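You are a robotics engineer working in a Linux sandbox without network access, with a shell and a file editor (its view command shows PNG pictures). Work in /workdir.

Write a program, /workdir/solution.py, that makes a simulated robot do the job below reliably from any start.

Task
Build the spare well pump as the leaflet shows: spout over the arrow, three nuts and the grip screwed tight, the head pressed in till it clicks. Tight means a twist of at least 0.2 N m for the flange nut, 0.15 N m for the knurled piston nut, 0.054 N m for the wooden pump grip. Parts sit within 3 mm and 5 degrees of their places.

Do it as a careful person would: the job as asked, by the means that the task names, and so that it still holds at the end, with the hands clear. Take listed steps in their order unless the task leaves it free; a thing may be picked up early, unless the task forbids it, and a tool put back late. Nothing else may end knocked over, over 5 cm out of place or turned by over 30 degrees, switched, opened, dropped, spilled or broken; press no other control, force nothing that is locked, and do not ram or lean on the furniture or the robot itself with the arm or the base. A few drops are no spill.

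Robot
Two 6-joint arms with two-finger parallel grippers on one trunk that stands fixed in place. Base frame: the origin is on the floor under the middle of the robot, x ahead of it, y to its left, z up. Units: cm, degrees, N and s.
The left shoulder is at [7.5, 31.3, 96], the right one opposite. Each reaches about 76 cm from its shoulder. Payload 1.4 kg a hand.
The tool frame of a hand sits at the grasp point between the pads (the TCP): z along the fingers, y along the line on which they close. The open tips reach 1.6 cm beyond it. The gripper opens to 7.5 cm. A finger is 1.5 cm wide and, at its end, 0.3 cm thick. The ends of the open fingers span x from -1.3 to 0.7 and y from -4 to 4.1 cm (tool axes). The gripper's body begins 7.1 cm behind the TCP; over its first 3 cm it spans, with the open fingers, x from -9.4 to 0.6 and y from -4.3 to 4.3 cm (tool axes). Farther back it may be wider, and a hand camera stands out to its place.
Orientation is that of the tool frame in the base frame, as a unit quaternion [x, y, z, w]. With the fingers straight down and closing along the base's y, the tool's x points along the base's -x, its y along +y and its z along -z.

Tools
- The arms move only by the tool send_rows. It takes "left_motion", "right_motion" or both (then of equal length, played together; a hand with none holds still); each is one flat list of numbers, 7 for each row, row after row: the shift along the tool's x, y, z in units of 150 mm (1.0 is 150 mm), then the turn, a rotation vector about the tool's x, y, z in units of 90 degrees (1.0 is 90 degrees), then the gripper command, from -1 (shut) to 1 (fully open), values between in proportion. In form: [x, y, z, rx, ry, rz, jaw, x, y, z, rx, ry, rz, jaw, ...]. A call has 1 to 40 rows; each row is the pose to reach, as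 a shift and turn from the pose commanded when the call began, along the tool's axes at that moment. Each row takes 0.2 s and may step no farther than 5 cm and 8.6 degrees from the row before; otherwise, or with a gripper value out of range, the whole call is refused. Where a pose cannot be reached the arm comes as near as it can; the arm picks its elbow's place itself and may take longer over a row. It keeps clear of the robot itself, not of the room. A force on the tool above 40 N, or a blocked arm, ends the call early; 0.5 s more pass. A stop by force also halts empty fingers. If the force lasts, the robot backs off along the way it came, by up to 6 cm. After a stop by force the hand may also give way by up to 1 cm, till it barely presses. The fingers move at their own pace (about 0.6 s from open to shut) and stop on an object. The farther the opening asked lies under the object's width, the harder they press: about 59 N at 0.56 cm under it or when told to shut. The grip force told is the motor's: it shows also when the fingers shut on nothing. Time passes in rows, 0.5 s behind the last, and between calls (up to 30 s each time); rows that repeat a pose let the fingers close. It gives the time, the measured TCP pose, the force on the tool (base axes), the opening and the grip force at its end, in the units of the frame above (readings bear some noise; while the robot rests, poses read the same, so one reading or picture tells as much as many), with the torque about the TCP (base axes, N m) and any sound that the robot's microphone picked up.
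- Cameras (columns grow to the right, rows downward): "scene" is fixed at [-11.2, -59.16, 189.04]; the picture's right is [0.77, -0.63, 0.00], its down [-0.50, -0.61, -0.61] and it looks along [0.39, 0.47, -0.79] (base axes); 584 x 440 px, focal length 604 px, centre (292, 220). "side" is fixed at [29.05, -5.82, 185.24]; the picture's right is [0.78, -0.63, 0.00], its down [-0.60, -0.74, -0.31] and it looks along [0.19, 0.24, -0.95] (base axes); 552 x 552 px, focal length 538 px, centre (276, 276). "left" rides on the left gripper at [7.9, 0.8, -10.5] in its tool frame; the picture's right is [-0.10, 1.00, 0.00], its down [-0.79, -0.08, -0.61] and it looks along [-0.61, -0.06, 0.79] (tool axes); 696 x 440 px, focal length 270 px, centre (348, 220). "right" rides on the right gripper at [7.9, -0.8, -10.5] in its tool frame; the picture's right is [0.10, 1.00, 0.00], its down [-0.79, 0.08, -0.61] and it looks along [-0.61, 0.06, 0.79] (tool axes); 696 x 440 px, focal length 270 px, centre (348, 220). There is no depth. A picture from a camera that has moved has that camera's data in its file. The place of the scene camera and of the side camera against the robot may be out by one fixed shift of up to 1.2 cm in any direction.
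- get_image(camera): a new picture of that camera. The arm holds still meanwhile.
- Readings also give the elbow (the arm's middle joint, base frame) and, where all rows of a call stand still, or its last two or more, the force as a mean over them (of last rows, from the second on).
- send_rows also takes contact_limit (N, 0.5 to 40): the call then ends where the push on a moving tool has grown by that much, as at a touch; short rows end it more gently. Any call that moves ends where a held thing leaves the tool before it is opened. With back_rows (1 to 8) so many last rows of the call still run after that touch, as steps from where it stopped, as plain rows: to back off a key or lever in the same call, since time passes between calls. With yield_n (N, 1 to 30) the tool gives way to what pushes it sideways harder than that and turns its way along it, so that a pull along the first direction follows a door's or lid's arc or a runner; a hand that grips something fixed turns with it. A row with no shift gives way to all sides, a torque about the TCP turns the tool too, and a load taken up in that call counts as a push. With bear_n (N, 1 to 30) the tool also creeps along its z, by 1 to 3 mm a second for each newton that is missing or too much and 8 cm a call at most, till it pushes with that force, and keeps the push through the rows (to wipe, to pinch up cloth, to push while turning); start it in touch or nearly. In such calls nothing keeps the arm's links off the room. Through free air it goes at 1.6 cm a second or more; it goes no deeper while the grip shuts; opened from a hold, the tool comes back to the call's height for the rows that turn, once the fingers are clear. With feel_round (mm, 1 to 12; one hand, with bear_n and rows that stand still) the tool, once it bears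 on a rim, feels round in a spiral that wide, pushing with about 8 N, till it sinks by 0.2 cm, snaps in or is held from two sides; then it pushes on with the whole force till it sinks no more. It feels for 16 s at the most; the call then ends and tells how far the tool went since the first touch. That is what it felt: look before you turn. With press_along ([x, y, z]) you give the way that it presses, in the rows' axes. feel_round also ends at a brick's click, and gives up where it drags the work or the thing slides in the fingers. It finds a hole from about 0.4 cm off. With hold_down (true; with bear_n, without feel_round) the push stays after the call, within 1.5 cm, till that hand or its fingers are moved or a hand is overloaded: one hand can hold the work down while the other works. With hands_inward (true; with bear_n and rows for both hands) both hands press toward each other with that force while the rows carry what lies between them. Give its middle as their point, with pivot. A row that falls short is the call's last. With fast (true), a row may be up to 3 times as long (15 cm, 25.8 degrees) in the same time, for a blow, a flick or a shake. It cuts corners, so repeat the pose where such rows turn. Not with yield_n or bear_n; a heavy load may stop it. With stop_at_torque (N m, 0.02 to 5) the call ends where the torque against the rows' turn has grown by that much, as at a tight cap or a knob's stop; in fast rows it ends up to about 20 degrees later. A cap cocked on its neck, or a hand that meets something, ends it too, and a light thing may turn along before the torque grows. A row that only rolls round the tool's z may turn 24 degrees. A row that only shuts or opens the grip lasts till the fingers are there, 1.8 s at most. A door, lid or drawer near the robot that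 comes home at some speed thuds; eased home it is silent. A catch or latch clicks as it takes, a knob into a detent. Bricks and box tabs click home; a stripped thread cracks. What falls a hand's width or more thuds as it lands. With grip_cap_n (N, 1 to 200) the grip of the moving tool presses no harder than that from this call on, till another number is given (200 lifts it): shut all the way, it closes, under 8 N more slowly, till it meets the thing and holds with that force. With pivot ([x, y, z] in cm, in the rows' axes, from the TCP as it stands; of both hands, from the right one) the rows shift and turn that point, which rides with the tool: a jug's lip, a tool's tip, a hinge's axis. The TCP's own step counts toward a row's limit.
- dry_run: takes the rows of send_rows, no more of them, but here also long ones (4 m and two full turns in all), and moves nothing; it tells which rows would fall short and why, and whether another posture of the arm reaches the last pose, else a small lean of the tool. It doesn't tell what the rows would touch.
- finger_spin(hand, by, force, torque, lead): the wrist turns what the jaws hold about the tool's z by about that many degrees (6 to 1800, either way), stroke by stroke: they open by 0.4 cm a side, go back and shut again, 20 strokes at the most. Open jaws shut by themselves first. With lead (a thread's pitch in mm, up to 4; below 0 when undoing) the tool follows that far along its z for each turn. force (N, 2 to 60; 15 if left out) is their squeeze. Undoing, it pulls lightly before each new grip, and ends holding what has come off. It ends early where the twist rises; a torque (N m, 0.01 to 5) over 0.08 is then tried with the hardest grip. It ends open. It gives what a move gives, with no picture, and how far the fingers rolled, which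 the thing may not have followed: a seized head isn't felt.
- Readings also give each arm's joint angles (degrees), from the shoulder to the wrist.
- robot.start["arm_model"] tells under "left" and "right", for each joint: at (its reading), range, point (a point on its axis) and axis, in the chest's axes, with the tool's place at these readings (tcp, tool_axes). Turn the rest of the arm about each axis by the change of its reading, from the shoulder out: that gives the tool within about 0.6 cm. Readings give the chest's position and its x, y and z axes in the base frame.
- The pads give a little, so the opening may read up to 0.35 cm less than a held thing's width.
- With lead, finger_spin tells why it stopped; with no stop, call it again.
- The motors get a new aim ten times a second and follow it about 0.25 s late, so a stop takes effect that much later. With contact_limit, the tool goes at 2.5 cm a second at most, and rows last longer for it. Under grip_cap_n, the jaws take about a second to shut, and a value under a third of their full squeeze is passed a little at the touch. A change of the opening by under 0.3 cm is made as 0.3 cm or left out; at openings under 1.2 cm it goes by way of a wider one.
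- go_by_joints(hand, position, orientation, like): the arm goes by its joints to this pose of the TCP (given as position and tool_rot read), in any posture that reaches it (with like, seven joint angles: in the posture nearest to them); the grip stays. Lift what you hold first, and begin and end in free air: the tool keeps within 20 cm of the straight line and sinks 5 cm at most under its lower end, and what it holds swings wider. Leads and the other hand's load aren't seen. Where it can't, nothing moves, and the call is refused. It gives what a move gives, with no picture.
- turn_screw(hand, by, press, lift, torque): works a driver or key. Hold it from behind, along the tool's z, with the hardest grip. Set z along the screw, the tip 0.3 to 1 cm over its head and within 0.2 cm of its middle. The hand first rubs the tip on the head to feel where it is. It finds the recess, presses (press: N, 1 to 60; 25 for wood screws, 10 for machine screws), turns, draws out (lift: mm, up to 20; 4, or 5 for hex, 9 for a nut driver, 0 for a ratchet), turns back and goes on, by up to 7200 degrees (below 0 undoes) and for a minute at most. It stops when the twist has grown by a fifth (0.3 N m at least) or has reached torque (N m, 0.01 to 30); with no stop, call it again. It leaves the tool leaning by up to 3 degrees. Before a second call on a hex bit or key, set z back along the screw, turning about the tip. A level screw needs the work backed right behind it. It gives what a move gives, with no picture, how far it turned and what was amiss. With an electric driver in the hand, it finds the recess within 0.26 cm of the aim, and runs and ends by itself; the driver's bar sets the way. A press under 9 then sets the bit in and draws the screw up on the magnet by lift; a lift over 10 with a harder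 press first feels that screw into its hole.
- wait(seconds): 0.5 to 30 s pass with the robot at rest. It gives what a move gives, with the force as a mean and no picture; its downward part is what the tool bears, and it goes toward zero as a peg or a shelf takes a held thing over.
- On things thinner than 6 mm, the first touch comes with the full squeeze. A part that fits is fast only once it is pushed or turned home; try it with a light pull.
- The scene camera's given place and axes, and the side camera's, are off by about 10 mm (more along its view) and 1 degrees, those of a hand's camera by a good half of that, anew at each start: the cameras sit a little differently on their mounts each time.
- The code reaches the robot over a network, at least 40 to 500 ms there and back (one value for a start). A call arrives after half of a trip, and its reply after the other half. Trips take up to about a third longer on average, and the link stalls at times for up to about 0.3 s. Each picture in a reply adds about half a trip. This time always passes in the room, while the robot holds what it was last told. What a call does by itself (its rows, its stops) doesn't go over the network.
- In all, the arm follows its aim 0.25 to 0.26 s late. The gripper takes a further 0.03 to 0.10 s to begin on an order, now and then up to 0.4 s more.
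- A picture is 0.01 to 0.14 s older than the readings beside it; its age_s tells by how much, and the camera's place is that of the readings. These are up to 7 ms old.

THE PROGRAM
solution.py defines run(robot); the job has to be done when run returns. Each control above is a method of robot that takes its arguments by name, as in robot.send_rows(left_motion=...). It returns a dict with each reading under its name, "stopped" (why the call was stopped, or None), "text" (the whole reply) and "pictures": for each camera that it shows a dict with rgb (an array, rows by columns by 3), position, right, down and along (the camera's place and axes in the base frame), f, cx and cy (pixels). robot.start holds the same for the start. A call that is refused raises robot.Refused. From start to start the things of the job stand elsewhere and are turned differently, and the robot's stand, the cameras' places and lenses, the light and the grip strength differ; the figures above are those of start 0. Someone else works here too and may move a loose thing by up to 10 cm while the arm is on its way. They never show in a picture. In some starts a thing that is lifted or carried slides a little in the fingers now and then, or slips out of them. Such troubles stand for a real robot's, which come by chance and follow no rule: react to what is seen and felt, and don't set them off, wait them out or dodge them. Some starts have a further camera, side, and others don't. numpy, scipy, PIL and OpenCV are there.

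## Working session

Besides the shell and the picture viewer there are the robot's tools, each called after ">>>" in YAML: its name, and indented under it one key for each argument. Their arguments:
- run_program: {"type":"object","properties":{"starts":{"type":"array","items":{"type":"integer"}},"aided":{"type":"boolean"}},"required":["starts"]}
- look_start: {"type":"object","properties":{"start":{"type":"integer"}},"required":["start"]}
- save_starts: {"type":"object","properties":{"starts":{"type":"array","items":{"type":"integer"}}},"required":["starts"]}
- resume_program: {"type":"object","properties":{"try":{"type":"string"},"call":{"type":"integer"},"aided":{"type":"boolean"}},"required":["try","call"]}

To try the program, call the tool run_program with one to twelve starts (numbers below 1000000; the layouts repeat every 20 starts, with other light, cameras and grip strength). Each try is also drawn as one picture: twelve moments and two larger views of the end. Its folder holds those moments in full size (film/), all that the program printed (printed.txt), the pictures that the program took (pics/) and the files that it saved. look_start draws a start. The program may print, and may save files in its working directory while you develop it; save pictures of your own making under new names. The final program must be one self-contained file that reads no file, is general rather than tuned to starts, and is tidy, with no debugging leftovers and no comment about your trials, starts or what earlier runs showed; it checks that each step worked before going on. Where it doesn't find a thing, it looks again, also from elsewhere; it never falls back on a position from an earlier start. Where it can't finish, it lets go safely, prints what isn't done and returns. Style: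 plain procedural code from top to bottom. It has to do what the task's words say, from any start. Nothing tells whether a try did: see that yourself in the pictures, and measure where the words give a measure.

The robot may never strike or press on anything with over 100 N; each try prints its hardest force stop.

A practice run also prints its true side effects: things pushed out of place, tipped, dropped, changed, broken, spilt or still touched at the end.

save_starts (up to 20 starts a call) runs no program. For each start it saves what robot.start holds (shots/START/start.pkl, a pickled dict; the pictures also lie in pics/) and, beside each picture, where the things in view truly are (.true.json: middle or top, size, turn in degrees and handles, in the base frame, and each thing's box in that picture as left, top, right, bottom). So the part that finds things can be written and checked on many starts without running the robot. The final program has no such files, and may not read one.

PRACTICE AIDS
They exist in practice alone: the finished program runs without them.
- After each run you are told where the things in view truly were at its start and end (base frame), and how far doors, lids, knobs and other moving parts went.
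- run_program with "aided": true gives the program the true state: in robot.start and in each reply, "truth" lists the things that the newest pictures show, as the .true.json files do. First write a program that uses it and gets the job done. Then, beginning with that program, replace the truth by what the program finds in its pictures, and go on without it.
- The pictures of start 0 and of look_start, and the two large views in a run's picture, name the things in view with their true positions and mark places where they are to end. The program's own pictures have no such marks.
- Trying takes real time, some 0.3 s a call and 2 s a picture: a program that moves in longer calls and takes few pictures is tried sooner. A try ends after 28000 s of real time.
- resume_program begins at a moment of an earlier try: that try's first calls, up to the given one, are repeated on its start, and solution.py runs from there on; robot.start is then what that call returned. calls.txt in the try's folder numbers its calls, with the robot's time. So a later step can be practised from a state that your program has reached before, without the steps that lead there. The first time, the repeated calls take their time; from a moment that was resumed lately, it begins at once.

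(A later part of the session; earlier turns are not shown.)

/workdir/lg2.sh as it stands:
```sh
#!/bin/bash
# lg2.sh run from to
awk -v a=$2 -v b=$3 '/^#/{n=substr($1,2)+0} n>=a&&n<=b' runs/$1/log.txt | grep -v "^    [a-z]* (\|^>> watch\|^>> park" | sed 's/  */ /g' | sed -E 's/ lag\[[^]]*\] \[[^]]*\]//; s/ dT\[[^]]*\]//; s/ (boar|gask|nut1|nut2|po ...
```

```bash
cd /workdir; ls; wc -l src/*.py; W=170 ./lg2.sh 062_start133 790 867
```

```text
__pycache__
dev
lg.sh
lg2.sh
mk.sh
pics
runs
shots
solution.py
src
start0
v
   185 src/a_geometry.py
    78 src/b_shapes.py
    66 src/c_arm.py
   131 src/d_estimate.py
   278 src/e_vision.py
   255 src/f_find.py
   109 src/g_plan.py
   174 src/h_move.py
   579 src/i_handle.py
   138 src/j_screw.py
   138 src/k_foot.py
   234 src/l_steps.py
   222 src/m_run.py
  2587 total
#790 t1261 r n1 (50.32 2.70 96.32 h44.9 p92.1 r0.6) F[-1.8, -0.9, -0.1] T[-0.01, 0.02, -0.01] g1.68/54.0 
#791 t1262 r n1 (50.34 2.69 96.48 h45.0 p92.7 r0.6) F[-0.8, -0.3, 0.0] T[-0.01, 0.03, 0.02] g1.68/53.8 
#792 look l head:346/97 grip:116/99 pist:78/99 left:222/100 | grip d[-0.02 -0.02 -0. ] off[-0.01 -0.03 0.39] tilt0.4
#793 look r head:454/87 grip:269/88 pist:157/99 righ:110/37/t99! | grip d[ 0.04 -0.05 -0.02] off[-0.02 -0.04 0.37] tilt0.2
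>> sinks right grip 0.7
#794 t1265 r n7 (50.37 2.65 95.37 h44.7 p92.5 r0.6) F[-1.1, -0.9, 1.0] T[0.0, 0.01, -0.01] g1.68/53.8 
#795 look l head:346/97 grip:120/99 left:242/98 | grip d[-0.03 -0.02 -0.01] off[-0. -0.02 -0.73] tilt1.3
#796 look r head:433/95 grip:276/87 pist:105/98 righ:110/32/t99! | grip d[-0.01 -0.03 -0. ] off[-0.04 -0.01 -0.74] tilt0.5
#797 t1268 r n3 (50.39 2.60 95.20 h45.0 p92.4 r-0.0) F[0.6, 0.3, -0.1] T[0.04, 0.01, -0.01] g1.68/54.7 
#798 t1269 r n2 (50.40 2.64 95.15 h44.8 p92.1 r0.0) F[0.5, 0.6, -2.4] T[0.01, 0.01, 0.01] g3.5/0.1  
#799 t1271 r n3 (47.57 -0.18 94.87 h44.8 p92.1 r0.0) F[1.9, 1.3, -2.7] T[0.03, -0.01, -0.02] g3.5/0.1 
#800 look l head:343/96 grip:120/99 left:281/96 |
#801 look r head:333/79 grip:350/93 pist:60/91 righ:184/91 |
>> expect grip 120/0.99/0.59 350/0.93/0.20
>> reach left grip (51.20 3.33 97.72 h-45.4 p44.3 r-0.6)
#802 t1275 r n11 (27.17 -38.03 100.95 h10.0 p20.2 r-0.1) F[-2.5, 0.5, -1.8] T[0.02, -0.01, -0.04] g3.5/0.1 
#803 t1277 l n3 (49.19 5.39 100.61 h-45.0 p44.4 r-0.7) F[-3.2, 0.8, -1.8] T[0.0, 0.01, 0.02] g4.0/0.0 
#804 look l head:497/97 grip:217/96 pist:81/99 left:270/93 |
>> expect grip 217/0.96/0.47
#805 t1278 l n2 (50.32 4.13 98.80 h-45.3 p44.1 r-0.7) F[-2.3, 1.0, -1.7] T[-0.01, 0.04, -0.07] g4.0/0.0 
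#806 look l head:558/96 grip:246/89 pist:102/100 left:270/96 |
#807 t1280 l n1 (51.07 3.45 97.72 h-45.3 p44.4 r-0.8) F[-2.4, 1.7, -0.6] T[0.03, -0.01, 0.01] g4.0/0.1 
#808 t1281 l n1 (51.23 3.35 97.76 h-45.4 p44.5 r-0.7) F[-1.2, 0.9, -1.1] T[-0.01, -0.02, 0.0] g4.0/0.0 
#809 t1282 l n3 (51.23 3.31 97.81 h-45.5 p44.6 r-0.8) F[-0.6, 0.9, 0.0] T[0.05, 0.0, -0.04] g2.07/54.2  
#810 t1285 r n10 (44.00 -2.68 101.68 h40.0 p64.8 r0.1) F[-1.2, -2.4, -1.5] T[-0.04, 0.02, 0.03] g7.5/0.1 
#811 t1286 l n2 (51.17 3.29 97.77 h-45.4 p45.4 r-0.3) F[2.0, 0.4, 5.2] T[0.03, 0.33, 0.0] g2.07/53.8 
#812 look r head:362/95 grip:274/81 pist:80/99 righ:246/96 | grip d[-0.02 -0. 0.09] off[-0.08 0.05 -1.04] tilt0.5
#813 look l head:619/98 grip:287/99 pist:114/100 left:189/97 | grip d[-0.02 -0.01 -0.01] off[-0.05 0.07 -1.04] tilt0.0
>> begin_strokes right neck 5 85 p92
#814 t1290 r n4 (48.21 0.31 92.47 h45.0 p91.6 r0.0) F[-1.6, -0.5, 2.4] T[0.0, 0.08, -0.03] g2.14/0.0 
#815 look r head:299/98 grip:204/74 righ:108/64 | grip d[-0. -0. -0.] off[-0.05 0.06 -1.06] tilt0.4
>> expect piston 59/0.94/1.00
#816 t1292 r n2 (50.37 2.40 92.82 h44.9 p92.4 r-0.1) F[-1.4, -0.9, 1.3] T[-0.02, -0.01, 0.01] g2.14/0.1 
#817 t1292 r n1 (50.35 2.48 92.77 h45.1 p92.2 r-0.0) F[-0.9, -0.6, 0.4] T[0.0, -0.02, 0.0] g2.14/0.1 
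#818 t1294 r n6 (49.96 3.17 92.74 h4.9 p92.3 r0.3) F[-1.5, -1.4, 1.4] T[0.03, -0.04, 0.01] g2.14/0.1 {'fast': True} 
#819 t1304 r n36 (49.92 3.22 92.66 h5.2 p91.9 r0.2) F[-1.4, -1.7, 1.9] T[-0.06, 0.02, 0.04] g2.14/0.1 {'fast': True} 
#820 t1313 r n36 (49.93 3.22 92.75 h5.2 p92.1 r0.4) F[-1.3, -0.9, -1.4] T[0.02, -0.01, 0.01] g2.21/0.1 {'fast': True} 
#821 t1322 r n36 (49.97 3.21 92.74 h5.1 p92.1 r0.1) F[-0.1, -1.7, 0.6] T[0.05, -0.02, 0.02] g2.23/0.1 {'fast': True} 
#822 t1331 r n36 (49.91 3.22 92.66 h5.0 p91.9 r0.2) F[-1.8, -2.3, 1.0] T[0.02, 0.02, 0.01] g2.14/0.2 {'fast': True} 
#823 t1340 r n36 (49.86 3.35 92.73 h5.2 p92.0 r0.3) F[-1.1, -1.0, -1.2] T[0.01, 0.0, 0.0] g2.23/0.1 {'fast': True} 
#824 t1349 r n36 (49.91 3.25 92.56 h5.2 p92.0 r-0.0) F[-2.5, -1.5, 1.8] T[0.0, 0.02, 0.04] g2.14/0.0 {'fast': True} 
#825 t1352 r n36 (51.46 1.69 92.58 h81.5 p91.8 r-0.0) F[-0.6, -2.2, -0.5] T[-0.04, -0.03, -0.04] g0.0/37.6 {'fast': True} stopped in row 6 (right hand): the held thing le
#826 t1353 r n2 (51.23 1.82 92.54 h82.5 p91.8 r0.1) F[-1.3, -1.4, 0.4] T[-0.01, 0.01, 0.06] g2.21/0.0 
#827 t1354 r n2 (50.75 -0.96 92.56 h82.6 p91.9 r0.3) F[2.3, 0.8, -1.0] T[0.0, -0.02, -0.04] g2.21/0.0 
#828 look r head:291/97 grip:183/80 righ:104/82 | grip d[-0.01 0. -0.01] off[-0.16 -2.52 -1.08] tilt2.5
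>> begin_strokes right neck 5 85 p92
#829 t1357 r n5 (49.32 3.15 92.51 h45.4 p92.1 r0.3) F[-1.0, -1.4, 2.6] T[-0.05, 0.07, 0.05] g2.21/0.1 
#830 look r head:322/100 grip:237/92 righ:108/84 | grip d[-0. 0.01 -0.03] off[-0.15 -2.48 -1.12] tilt2.3
>> expect piston 41/0.86/1.00
#831 t1359 r n2 (51.26 5.07 92.53 h45.4 p91.7 r0.5) F[-10.6, -8.4, 2.0] T[0.13, -0.2, -0.16] g2.19/0.0 
#832 t1360 r n1 (51.36 5.02 92.58 h45.4 p91.9 r0.2) F[-14.8, -12.2, 1.7] T[0.2, -0.24, -0.3] g2.19/0.0 
#833 t1361 r n1 (51.41 5.03 92.61 h45.3 p92.0 r0.0) F[-15.9, -12.5, -0.1] T[0.2, -0.27, -0.32] g2.19/0.0 
#834 t1363 r n6 (51.11 5.81 92.69 h5.3 p92.0 r0.3) F[-1.1, -2.2, 1.4] T[0.07, 0.0, 0.06] g2.21/0.0 {'fast': True} 
#835 t1364 r n5 (51.39 5.23 92.60 h45.8 p91.8 r-0.1) F[-2.1, -0.8, 1.7] T[0.0, 0.06, -0.02] g2.21/0.1 
#836 t1366 l n5 (53.29 3.69 97.63 h-44.7 p47.3 r5.4) F[-0.7, -0.2, 0.4] T[0.0, 0.15, 0.01] g2.07/53.6 
#837 t1369 l n8 (53.31 3.80 97.64 h-56.4 p47.6 r5.6) F[-1.5, 0.8, 0.1] T[-0.06, 0.03, -0.01] g2.07/53.4 
#838 t1371 l n8 (53.29 3.75 97.63 h-68.3 p47.6 r5.9) F[-2.2, -0.7, 0.0] T[-0.08, -0.01, 0.05] g2.07/53.3 
#839 t1372 r n2 (51.42 5.25 92.62 h45.8 p92.0 r-0.1) F[-1.6, -1.7, 0.5] T[-0.01, 0.03, 0.01] g2.21/0.0 
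#840 t1375 l n13 (53.38 3.72 97.62 h-45.4 p47.6 r5.6) F[1.6, -0.9, 0.3] T[0.09, 0.21, -0.06] g2.07/53.9 
#841 t1377 r n3 (51.44 5.24 92.64 h45.4 p91.8 r-0.1) F[-0.2, -0.8, -0.9] T[0.0, -0.02, 0.01] g0.0/41.9  
!!!! Trouble('the piston is not between the fingers') ['screw_on_grip', 'screw_on_grip', 'twist_grip', 'twist_grip', 'shut_on']
>> free_hands 
#842 t1378 r n2 (51.51 5.20 92.66 h45.4 p91.8 r-0.1) F[0.8, 0.0, -0.2] T[-0.01, -0.01, -0.04] g1.4/0.0  
#843 t1380 r n3 (48.61 2.43 92.29 h45.7 p91.4 r-0.0) F[0.9, 1.9, -1.1] T[-0.04, 0.06, 0.0] g1.4/0.2 
>> set_down left grip
#844 t1384 r n12 (27.05 -37.90 101.09 h10.2 p20.3 r-0.1) F[-2.4, 0.5, -1.5] T[0.0, -0.03, 0.0] g1.4/0.0 
#845 t1386 l n5 (48.47 -2.40 96.74 h-32.1 p64.8 r18.5) F[2.1, 20.4, 27.0] T[-0.02, -0.1, 0.04] g2.09/54.2 
#846 t1388 l n4 (50.86 -0.85 97.53 h-26.6 p70.8 r21.3) F[-2.2, 14.8, 3.6] T[-0.67, 0.04, -0.14] g2.16/54.1 stopped in row 3 (left hand): the force on the tool passed its 
#847 t1390 l n6 (51.99 -5.93 97.39 h-42.9 p74.3 r24.8) F[4.7, 7.0, -0.4] T[-0.28, 0.11, -0.12] g2.19/54.5 stopped in row 6 (left hand): the force on the tool passed its l
#848 t1392 l n5 (52.79 -5.74 97.18 h-43.6 p73.0 r26.8) F[5.8, 4.6, 2.2] T[-0.26, 0.34, 0.05] g2.21/53.5 stopped in row 5 (left hand): the force on the tool passed its lim
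>> free_hands 
>> set_down left grip
#849 t1395 l n5 (53.24 -5.71 97.15 h-43.9 p73.5 r27.4) F[2.9, 4.7, 2.2] T[-0.32, 0.3, 0.02] g2.14/53.7 stopped in row 5 (left hand): the force on the tool passed its limi
#850 t1398 l n6 (48.86 -5.71 97.74 h-47.2 p78.8 r23.6) F[5.4, 2.0, 1.6] T[-0.24, 0.15, -0.16] g2.07/53.8 stopped in row 6 (left hand): the arm was blocked; the commanded 
#851 t1400 l n6 (52.21 -5.55 97.00 h-43.1 p73.9 r24.8) F[-5.4, 15.4, 4.7] T[-0.38, 0.15, -0.04] g2.19/53.5 stopped in row 6 (left hand): the force on the tool passed its 
>> free_hands 
>> set_down left grip
#852 t1404 l n5 (52.56 -5.53 97.01 h-44.4 p72.8 r27.0) F[-6.7, 11.6, 6.7] T[-0.15, 0.44, -0.01] g2.16/54.2 stopped in row 5 (left hand): the force on the tool passed its 
#853 t1406 l n5 (52.77 -5.55 96.97 h-44.1 p72.9 r27.8) F[-12.1, 13.2, 9.0] T[-0.18, 0.43, -0.04] g2.12/54.3 stopped in row 5 (left hand): the force on the tool passed its
#854 t1408 l n5 (52.90 -5.59 97.01 h-45.8 p72.4 r28.2) F[-13.2, 13.9, 9.4] T[-0.2, 0.11, 0.04] g2.09/53.5 stopped in row 5 (left hand): the force on the tool passed its l
>> free_hands 
>> set_down left grip
#855 t1412 l n6 (52.22 -5.73 97.13 h-54.0 p65.2 r29.8) F[-11.3, 15.4, 10.0] T[-0.31, 0.1, -0.04] g2.09/53.7 stopped in row 6 (left hand): the force on the tool passed its
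#856 t1414 l n5 (52.53 -5.59 97.02 h-48.9 p69.5 r30.2) F[-13.1, 14.0, 10.0] T[-0.33, 0.09, -0.01] g2.09/54.7 stopped in row 5 (left hand): the force on the tool passed it
#857 t1416 l n5 (52.61 -5.60 96.96 h-47.3 p71.3 r29.7) F[-10.6, 11.3, 7.8] T[-0.26, 0.12, 0.01] g2.09/54.0 stopped in row 5 (left hand): the force on the tool passed its 
>> free_hands 
>> set_down left grip
#858 t1419 l n5 (52.73 -5.66 96.91 h-46.1 p71.8 r29.6) F[-12.1, 13.0, 9.8] T[-0.29, 0.12, -0.06] g2.09/54.3 stopped in row 5 (left hand): the force on the tool passed its
#859 t1421 l n5 (52.79 -5.79 96.85 h-47.5 p71.9 r28.9) F[-16.0, 15.0, 9.7] T[-0.31, 0.14, -0.06] g2.09/53.6 stopped in row 5 (left hand): the force on the tool passed its
#860 t1424 l n6 (48.59 -6.31 97.37 h-48.4 p79.6 r21.9) F[4.2, 3.3, 1.7] T[-0.23, 0.09, -0.19] g2.09/54.0 stopped in row 6 (left hand): the arm was blocked; the commanded 
>> free_hands 
>> set_down left grip
#861 t1427 l n5 (50.57 -6.28 96.70 h-47.4 p72.7 r22.4) F[-8.5, 13.2, 11.4] T[-0.18, 0.33, -0.05] g2.14/54.1 stopped in row 5 (left hand): the force on the tool passed its
#862 t1429 l n5 (51.18 -6.29 96.63 h-47.1 p71.6 r22.9) F[-12.5, 13.7, 9.8] T[-0.23, 0.38, -0.05] g2.12/54.2 stopped in row 5 (left hand): the force on the tool passed its
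#863 t1431 l n5 (51.34 -6.27 96.55 h-47.5 p70.7 r23.2) F[-14.4, 13.8, 12.8] T[-0.09, 0.34, -0.04] g2.12/54.0 stopped in row 5 (left hand): the force on the tool passed it
>> free_hands 
>> set_down left grip
#864 t1434 l n5 (51.43 -6.39 96.58 h-47.1 p71.1 r23.0) F[-12.1, 12.1, 8.8] T[-0.44, 0.18, -0.07] g2.12/54.4 stopped in row 5 (left hand): the force on the tool passed its
#865 t1436 l n5 (48.61 -6.14 96.93 h-48.9 p78.4 r23.2) F[5.4, 1.9, 3.8] T[0.14, 0.25, -0.03] g2.09/54.3 stopped in row 5 (left hand): the force on the tool passed its lim
#866 t1438 l n5 (50.78 -5.77 96.43 h-46.2 p72.8 r22.9) F[-6.2, 12.1, 8.2] T[-0.23, 0.69, -0.15] g2.12/53.8 stopped in row 5 (left hand): the force on the tool passed its 
#867 t1442 l n13 (27.72 38.31 100.42 h-16.3 p10.0 r-3.1) F[-9.5, 0.9, -23.8] T[0.14, 0.04, -0.02] g2.09/53.6 ['heard: pop']
```

```bash
cd /workdir; cat src/l_steps.py src/m_run.py
```

```text
# ---------------------------------------------------------------- the steps of the leaflet

def sits_right(name):
    return on_seat(name) and depth_of(name) > SEATS[name].home - 0.25 and between(where(name)[:3, 2], Z) < 5


def lay_in(name):
    """Lowers the gasket, the poppet or the barrel onto the foot."""
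    if sits_right(name):
        park_both()
        watch('left', entry(name))
        expect(name, look('left'))
    else:
        hand, heading = bring_in(name)
        go(hand, held_at(name, heading, 0.5 * (name == 'gasket') - SEATS[name].home), step=0.4)
        let_go(hand, 'foot')
        if name == 'gasket':
            seat(name, SEATS[name].home, (0.1, 0.1, 0.1, 0.5, 0.5, 1))
        else:
            loosen(name, (0.1, 0.1, 0.3, 1, 1, 1))
        expect(name, *look_both(hand))
    if not sits_right(name):
        raise Trouble(f'the {name} does not sit right')
    world.covered |= {'gasket': {'gasket'}, 'barrel': {'poppet'}}.get(name, set())


def put_on_nut(name):
    if where('nut1')[1, 3] < where('nut2')[1, 3] and not on_seat('nut1') and not on_seat('nut2'):
        left, right = where('nut2'), where('nut1')
        lay('nut1', left)
        lay('nut2', right)
    if not on_seat(name):
        hand, _ = bring_in(name)
        let_go(hand, 'foot')
        find_on_seat(name, [picture(hand) for hand in HANDS])


def tighten_nuts():
    jobs = {hand: find_strokes(hand, name, (60, 65, 55, 50, 45)) for hand, name in zip(HANDS, ('nut1', 'nut2'))}
    for group in [jobs] if not world.failures['tighten the flange nuts'] else [{hand: jobs[hand]} for hand in HANDS]:
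        run_down(group)
        for hand, job in group.items():
            tighten(hand, job, 0.28)


def lower_piston(hand, heading):
    go(hand, held_at('piston', heading, 0.2 - SEATS['piston'].home), step=0.6)
    slacken(hand)
    look_both(hand)
    if depth_of('piston') < SEATS['piston'].home - 1:
        raise Trouble('the piston does not go down the barrel')
    let_go(hand, 'barrel')
    seat('piston', SEATS['piston'].home, (0.15, 0.15, 0.03, 0.5, 0.5, 0.1))
    world.covered |= set(carried('piston'))
    expect('piston', *look_both(hand))


def insert_piston():
    lower_piston(*bring_in('piston'))


def thread_on(name):
    """Lets the seal or the knurled nut down the rod as far as the barrel's mouth, and lets it slide on from there."""
    if not on_seat(name) or depth_of(name) < 8:
        hand, heading = bring_in(name)
        go(hand, upright(inverse(world.frames[name].T), entry('piston') + 0.3 * Z, heading), step=0.4)
        look_at_seat(hand, name)
        if not on_seat(name):
            raise Trouble(f'the {name} is not on the rod')
        if depth_of(name) > 5:
            go(hand, upright(inverse(world.frames[name].T), entry('piston') - 0.3 * Z, heading), step=0.2)
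        else:
            go(hand, where(hand), step=0.4)
        let_go(hand, 'piston')
        piston_may_lean()
        if depth_of(name) < 6 and all(shows(name, view) for view in look_both(hand)):
            raise Trouble(f'the {name} does not slide down the rod')
    seat(name, SEATS[name].rest, (0.05, 0.05, 0.1, 1, 1, 0.1))
    world.covered.add(name)
    world.misses[name] = 0
    look_both('left')


def raise_piston(hand, height):
    heading = heading_of(where(hand))
    go(hand, held_at('piston', heading, height), step=0.8)
    settle(hand, shift(z=height + depth_of('piston')) @ where(hand), [world.grasp[hand].pads], 0.25, 1.0)
    slacken(hand)
    if height < 0:
        centre('piston')


def tighten_knurl():
    """Runs the nut down while a hand holds the rod, and tightens it while a hand holds the piston's disc."""
    take_from('right', 'piston', 70, 85)
    raise_piston('right', -0.9)
    watch('left', apply(where('piston'), (0, 0, 3)))
    look_both('right')
    world.covered -= {'seal', 'knurl'}
    view = picture('left')
    find_on_seat('knurl', [view])
    expect('seal', view)
    run_down({'left': find_strokes('left', 'knurl', (90, 80))})
    withdraw('left')
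    raise_piston('right', 2.6)
    look_both('right')
    take_from('left', 'disc', -65, 90)
    job = find_strokes('right', 'knurl', (80, 90, 70))
    begin_strokes('right', job)
    tighten('right', job, 0.2)
    return_piston()


def return_piston():
    """Lets the piston that a hand holds back down the barrel."""
    hand = world.frames['piston'].parent
    if world.grasp[hand] is GRASPS['disc']:
        hand = OTHER[hand]
        take_from(hand, 'piston', -60 * SIDE[hand], 85)
    heading = heading_of(where(hand))
    watch(OTHER[hand], entry('piston'))
    if not on_seat('piston'):
        enter(hand, 'piston', heading)
    lower_piston(hand, heading)


def press_head():
    hand, heading = bring_in('head')

    def over_mouth(height):
        return upright(inverse(world.frames['head'].T), entry('piston') + height * Z, heading)

    if depth_of('head') < 5.5:
        go(hand, over_mouth(0.5), step=0.4)
        watch(OTHER[hand], entry('piston'))
        for _ in range(2):
            look_at_seat(hand, 'head')
            settle(hand, over_mouth(0.3), holes('head'), 0.06)
        world.clicked = False
        go(hand, over_mouth(-0.5), step=0.15)
    for force in (12, 19, 25, 29, 33):
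        if not world.clicked:
            push(hand, [(over_mouth(-0.5), entry('piston'), -force * Z)])
    push(hand, [(over_mouth(-0.5), entry('piston'), 0 * Z)])
    let_go(hand, 'barrel')
    loosen('head', (0.1, 0.1, 0.3, 1, 1, 0))
    expect('head', *look_both(hand))
    if not world.clicked or depth_of('head') < SEATS['head'].home - 0.25 or between(where('head')[:3, 2], Z) > 4:
        raise Trouble('the head has not clicked home')


def twist_grip(hand, holder):
    """Bears down on the grip and turns it against the held rod; gives the twist that this takes."""
    T, point, felt = where(hand), where('grip')[:3, 3], []
    for force in (0, 14):
        if force:
            shut_on(holder, GRASPS['neck'], 200)
        for angle in (0, -12, -24):
            push(hand, [(turn(Z, angle, point) @ T, point, -force * Z)])
        felt.append(twist_on(hand, 'grip'))
        set_jaws(holder, GRASPS['neck'].width + 1.4, 2)
        push(hand, [(turn(Z, angle, point) @ T, point, 0 * Z) for angle in (-24, 0)])
    return felt[1] - felt[0]


def square_grip(hand, job):
    """Turns the piston by its neck until the grip is in line with the studs."""
    middle, span = (job.first + job.last) / 2, job.last - job.first
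    for _ in range(5):
        skew = np.clip((bearing(where('foot')[:3, 0]) - bearing(where('grip')[:3, 0]) + 90) % 180 - 90, -span, span)
        if abs(skew) < 2.5:
            return
        make_room(hand)
        go(hand, stroke_pose(job, middle), job.gap)
        send({hand: sweep(hand, job, middle, middle - skew / 2, job.gap, 8)})
        set_jaws(hand, 0.0, 3)
        send({hand: sweep(hand, job, middle - skew / 2, middle + skew / 2, 0.0, 16)})
        set_jaws(hand, job.gap, 2)
        world.frames['grip'].T = world.frames['grip'].T @ turn(Z, skew)
        loosen('grip', (0.1, 0.1, 0, 0, 0, 8))
        withdraw(hand)
        watch(OTHER[hand], apply(where('grip'), GRASPS['grip'].point))
        expect('grip', *look_both(hand))
    raise Trouble('the grip is not in line with the studs')


def screw_on_grip():
    """Holds the grip on the rod while the other hand turns the rod into it."""
    hand, heading = bring_in('grip')
    if world.grasp[hand] is GRASPS['socket']:
        go(hand, held_at('grip', heading, -SEATS['grip'].rest), step=0.15)
        let_go(hand, 'barrel')
        loosen('grip', (0.1, 0.1, 0.1, 2, 2, 4))
        expect('grip', *look_both(hand))
        return screw_on_grip()
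    other = OTHER[hand]
    go(hand, held_at('grip', heading, -0.3 - max(depth_of('grip'), SEATS['grip'].rest)), step=0.15)
    look_at_seat(hand, 'grip')
    job = find_strokes(other, 'neck', (92, 85))
    job.first, job.last = job.last, job.first
    for degrees in [1900] + 6 * [750]:
        begin_strokes(other, job)
        for _ in range(degrees // (3 * (job.last - job.first))):
            three_strokes({other: job})
        go(other, stroke_pose(job, (job.first + job.last) / 2))
        twist = twist_grip(hand, other)
        withdraw(other)
        go(hand, held_at('grip', heading, -SEATS['grip'].home - 0.3), step=0.2)
        look_at_seat(hand, 'grip')
        if twist > 0.1 and depth_of('grip') > SEATS['grip'].home - 0.15:
            break
    else:
        raise Trouble('the grip does not get tight')
    let_go(hand, 'barrel')
    expect('grip', *look_both(hand))
    square_grip(other, job)


STEPS = [SimpleNamespace(label=label, part=part, action=action) for label, part, action in (
    ('bring the foot within reach', 'foot', place_foot),
    ('lay the gasket on', 'gasket', partial(lay_in, 'gasket')),
    ('put the poppet in', 'poppet', partial(lay_in, 'poppet')),
    ('set the barrel on', 'barrel', partial(lay_in, 'barrel')),
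    ('put the first flange nut on', 'nut1', partial(put_on_nut, 'nut1')),
    ('put the second flange nut on', 'nut2', partial(put_on_nut, 'nut2')),
    ('tighten the flange nuts', 'barrel', tighten_nuts),
    ('put the piston in', 'piston', insert_piston),
    ('put the seal on', 'seal', partial(thread_on, 'seal')),
    ('put the knurled nut on', 'knurl', partial(thread_on, 'knurl')),
    ('tighten the knurled nut', 'knurl', tighten_knurl),
    ('press the head in', 'head', press_head),
    ('screw the grip on', 'grip', screw_on_grip))]


# ---------------------------------------------------------------- the survey

# Two sets of places to look from, for the left hand: point, heading, pitch and opening.
LOOKOUTS = ((((30, 10, 106), 0, 18, 0.0), ((34, 15, 100), 35, 10, OPEN), ((38, 28, 100), 0, 15, 0.0),
             ((36, 22, 101), -65, 18, OPEN)),
            (((36, 44, 99), -25, 20, OPEN), ((44, 30, 98), -35, 25, 0.0), ((30, 20, 98), -10, 0, OPEN),
             ((38, 8, 102), -15, 25, 0.0)))


def arrow_shows(T, views):
    """How much lighter than the plate the place of the white arrow is, if the foot is at the pose T."""
    arrow, plate = (apply(T, level([(3.8, -y), (3.8, y), (4.3, -y / 2), (4.3, y / 2)], 1.45)) for y in (0.4, 4))
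    score = 0
    for view in views:
        seen = in_picture(view, arrow) & ~hidden(view.T[:3, 3], arrow, view.hands + [(SHAPES['foot'], T)])
        light, dark = (view.tone[sample(view.tone, project(view, points)[0])].min(1) for points in (arrow, plate))
        score += (light[seen] - np.median(dark) - 0.12).sum()
    return score


def face_foot(views, earlier):
    """Turns the foot's model, which fits either way round, as it was earlier or else as its arrow shows."""
    ways = where('foot'), where('foot') @ turn(Z, 180)
    lay('foot', max(ways, key=lambda T: arrow_shows(T, views) if earlier is None else T[:3, 0] @ earlier[:3, 0]))


def fit_alone(name, view):
    """How a part fits one picture, and in which pose."""
    change, _, report = fit(view, [name])
    return report.get(name, SimpleNamespace(size=0, met=0)), locate(name, change)[0]


def turned_over(name, T):
    return T @ turn(Y, 180, SHAPES[name].solids[0].middle)


def top_shows(name, view):
    """How much better a picture shows the knurled nut's seam or the seal's light rim in its place than turned over."""
    cuts = np.linspace((1.22, 1.04), (1.22, 1.29), 6) if name == 'knurl' else ((1.5, 1.37), (1.87, 1.37))
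    T, eye, scores = fit_alone(name, view)[1], view.T[:3, 3], []
    for way in (T, turned_over(name, T)):
        rings = apply(way, [circle(*cut) for cut in cuts])
        bodies = view.hands + obstacles([name]) + [(SHAPES[name], T), (SHAPES['board'], where('board'))]
        tones = cv2.remap(view.tone, project(view, rings)[0].astype(np.float32), None, cv2.INTER_LINEAR) + 0.005
        if name == 'knurl':
            votes = norm(np.diff(tones, axis=0)).sum(0) - 0.08
        else:
            votes = (np.log(tones[1] / tones[0]).mean(1).clip(0, 0.16) - 0.08) * 2 * (unit(eye - rings[1]) @ way[:3, 2])
        scores.append(votes[in_picture(view, rings[-1]) & ~hidden(eye, rings[-1], bodies)].sum())
    return scores[0] - scores[1]


def how_it_lies(name, views):
    """The pose, near the present one, in which a part's outline and edges fit the views best."""
    masks, tried, best = masks_for([name], views), [], (0, where(name))
    found = scan(name, views, masks, apply(where(name), MARKS[name][1]))
    found.append((match(SHAPES[name], where(name), np.zeros((1, 3)), zip(views, masks), 0.08)[0], where(name)))
    for score, T in sorted(found, key=lambda entry: -entry[0]):
        alike = [other for other in tried if abs(other[2, 2] - T[2, 2]) < 0.05]
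        if score > 0.25 and len(alike) < 5 and all(np.abs(T - other)[:3, 2:].max() > 0.25 for other in alike):
            tried.append(T)
            lay(name, T)
            fits = digest_again(views, partial(fit_alone, name))
            score = 0.5 * score + sum(v.met * v.size for v, _ in fits) / (50 + sum(v.size for v, _ in fits))
            if score > best[0]:
                best = score, max(fits, key=lambda entry: entry[0].met * entry[0].size)[1]
    return best[1]


def examine(name):
    """Looks closely from two sides at a part that has fallen or was let go at a slant, to tell how it lies."""
    middle, views, across = apply(where(name), MARKS[name][1]), [], None
    hand = 'left' if middle[1] > 0 else 'right'
    world.doubtful.discard(name)
    world.covered.add(name)
    make_room(hand)
    for _ in range(2):
        watch(hand, middle, across)
        views.append(look(hand))
        across = unit((middle - views[0].T[:3, 3]) * (1, 1, 0))
    world.covered.discard(name)
    lay(name, how_it_lies(name, views))
    if name in ('knurl', 'seal') and sum(digest_again(views, partial(top_shows, name))) + 0.6 * where(name)[2, 2] < 0:
        lay(name, turned_over(name, where(name)))
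    for view, report in zip(views, digest_again(views)):
        view.report = report
    expect(name, *views)


def look_round():
    views = []
    park_both()
    for hand, s in SIDE.items():
        for (x, y, z), heading, pitch, gap in LOOKOUTS[world.surveys % 2]:
            T = aim((x, y * s, z), heading * s, pitch)
            if find_way(hand, T, OPEN):
                travel(hand, T, gap)
                views.append(picture(hand))
        park(hand)
    world.surveys += 1
    return views


def is_lost(name, reports):
    if name not in world.frames:
        return True
    verdicts = [report[name] for report in reports if name in report and not report[name].vague]
    missed = sum(v.size for v in verdicts if poor(v)) > sum(v.size for v in verdicts if not poor(v))
    return (any if world.frames[name].parent is None else all)((missed, world.misses[name] >= MISSES))


def get_bearings(views):
    """Finds the board and, by it and by the fingers, how the arms and the cameras truly stand."""
    find_board(views)
    for hand in HANDS:
        find_lens(hand, [view for view in views if view.hand == hand])
    for view in views:
        paint(view)
    misfits = sum(agreement(report) < 0.8 for report in digest_again(views))
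    if misfits > len(views) / 3 or max(norm(world.errors[hand][18:]) for hand in HANDS) > 4:
        start_filter(world.reply)
        raise Trouble('the board does not fit the pictures')


def survey(views):
    """Finds the board and every part that isn't where it was last seen."""
    if 'board' not in world.frames:
        get_bearings(views)
    things_may_slide(2)
    reports, earlier = digest_again(views), where('foot') if 'foot' in world.frames else None
    for view in views:
        paint(view)
    for group in (LARGE_PARTS, LARGE_PARTS, SMALL_PARTS, SMALL_PARTS):
        lost = [name for name in group if is_lost(name, reports)]
        lost = [name for name in lost if 'foot' not in lost or name not in carried('foot')]
        known, found = set(world.frames), search(lost, views)
        world.doubtful |= {name for name in found if name not in ('foot', 'barrel', 'piston')
                           and (name in known or where(name)[2, 2] < 0.5)}
        if 'foot' in found:
            digest_again(views)
            face_foot(views, earlier)
        elif 'foot' in lost:
            raise Trouble('the foot is not to be seen')
        for name in group:
            world.misses[name] = MISSES if name in lost and name not in found and not on_seat(name, 1.5) else 0
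            if name in found:
                world.covered.discard(name)
                world.done = [step for step in world.done if step.part != name or name == 'foot' and on_seat('barrel')]
            elif on_seat(name, 1.5) and (world.frames[name].parent is None or name in lost):
                seat(name, SEATS[name].rest, (0.1, 0.1, 0.2, 1, 1, 5))
        reports = digest_again(views) if lost else reports
    for name in ('gasket', 'grip'):
        if name in world.frames:
            world.racks.setdefault(name, where(name))


# ---------------------------------------------------------------- the job

def free_hands():
    """Opens empty hands, and leaves what the others hold on its seat or on the board."""
    for hand in HANDS:
        if hand not in world.grasp and where(hand)[2, 3] < 97 and world.jaw[hand] < OPEN:
            set_jaws(hand, max(world.gap[hand] + 1.4, world.jaw[hand]), 2, grip_cap_n=200)
            withdraw(hand)
    for hand, grasp in list(world.grasp.items()):
        if grasp.part == 'piston' and (carried('piston') or on_seat('piston')):
            return_piston()
        elif on_seat(grasp.part):
            let_go(hand, SEATS[grasp.part].base)
        else:
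            set_down(hand)


def begin(robot):
    world.robot, world.reply = robot, robot.start
    start_filter(robot.start)
    world.sent, world.jaw = dict(world.read), dict.fromkeys(HANDS, OPEN)
    world.trim = {hand: np.eye(4) for hand in HANDS}
    world.grasp, world.misses, world.failures, world.done = {}, Counter(), Counter(), []
    world.racks, world.track, world.seen, world.doubtful = {}, [], {}, set()
    world.surveys, world.clicked = 0, False


def work():
    """Goes through the steps; after a trouble it frees the hands, looks round and takes the step up again."""
    unsure = not world.surveys
    while len(world.done) < len(STEPS):
        step = next(step for step in STEPS if step not in world.done)
        needed = PARTS if step is STEPS[0] else ('foot', step.part)
        try:
            if unsure or any(world.misses[name] >= MISSES for name in needed):
                free_hands()
                survey(look_round())
                for name in needed:
                    if world.misses[name] >= MISSES:
                        raise Trouble(f'the {name} is not to be seen')
                for name in sorted(world.doubtful):
                    examine(name)
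                unsure = False
            else:
                step.action()
                world.done.append(step)
        except (Trouble, world.robot.Refused) as trouble:
            print(f'While trying to {step.label}: {trouble}.')
            world.failures[step.label] += 1
            unsure = True
            if world.failures[step.label] > 7:
                return


def run(robot):
    begin(robot)
    work()
    for closing in (free_hands, park_both):
        try:
            closing()
        except (Trouble, robot.Refused) as trouble:
            print(f'While clearing the hands: {trouble}.')
    left = [step.label for step in STEPS if step not in world.done]
    print('Not done: ' + '; '.join(left) + '.' if left else 'The pump is built.')
```

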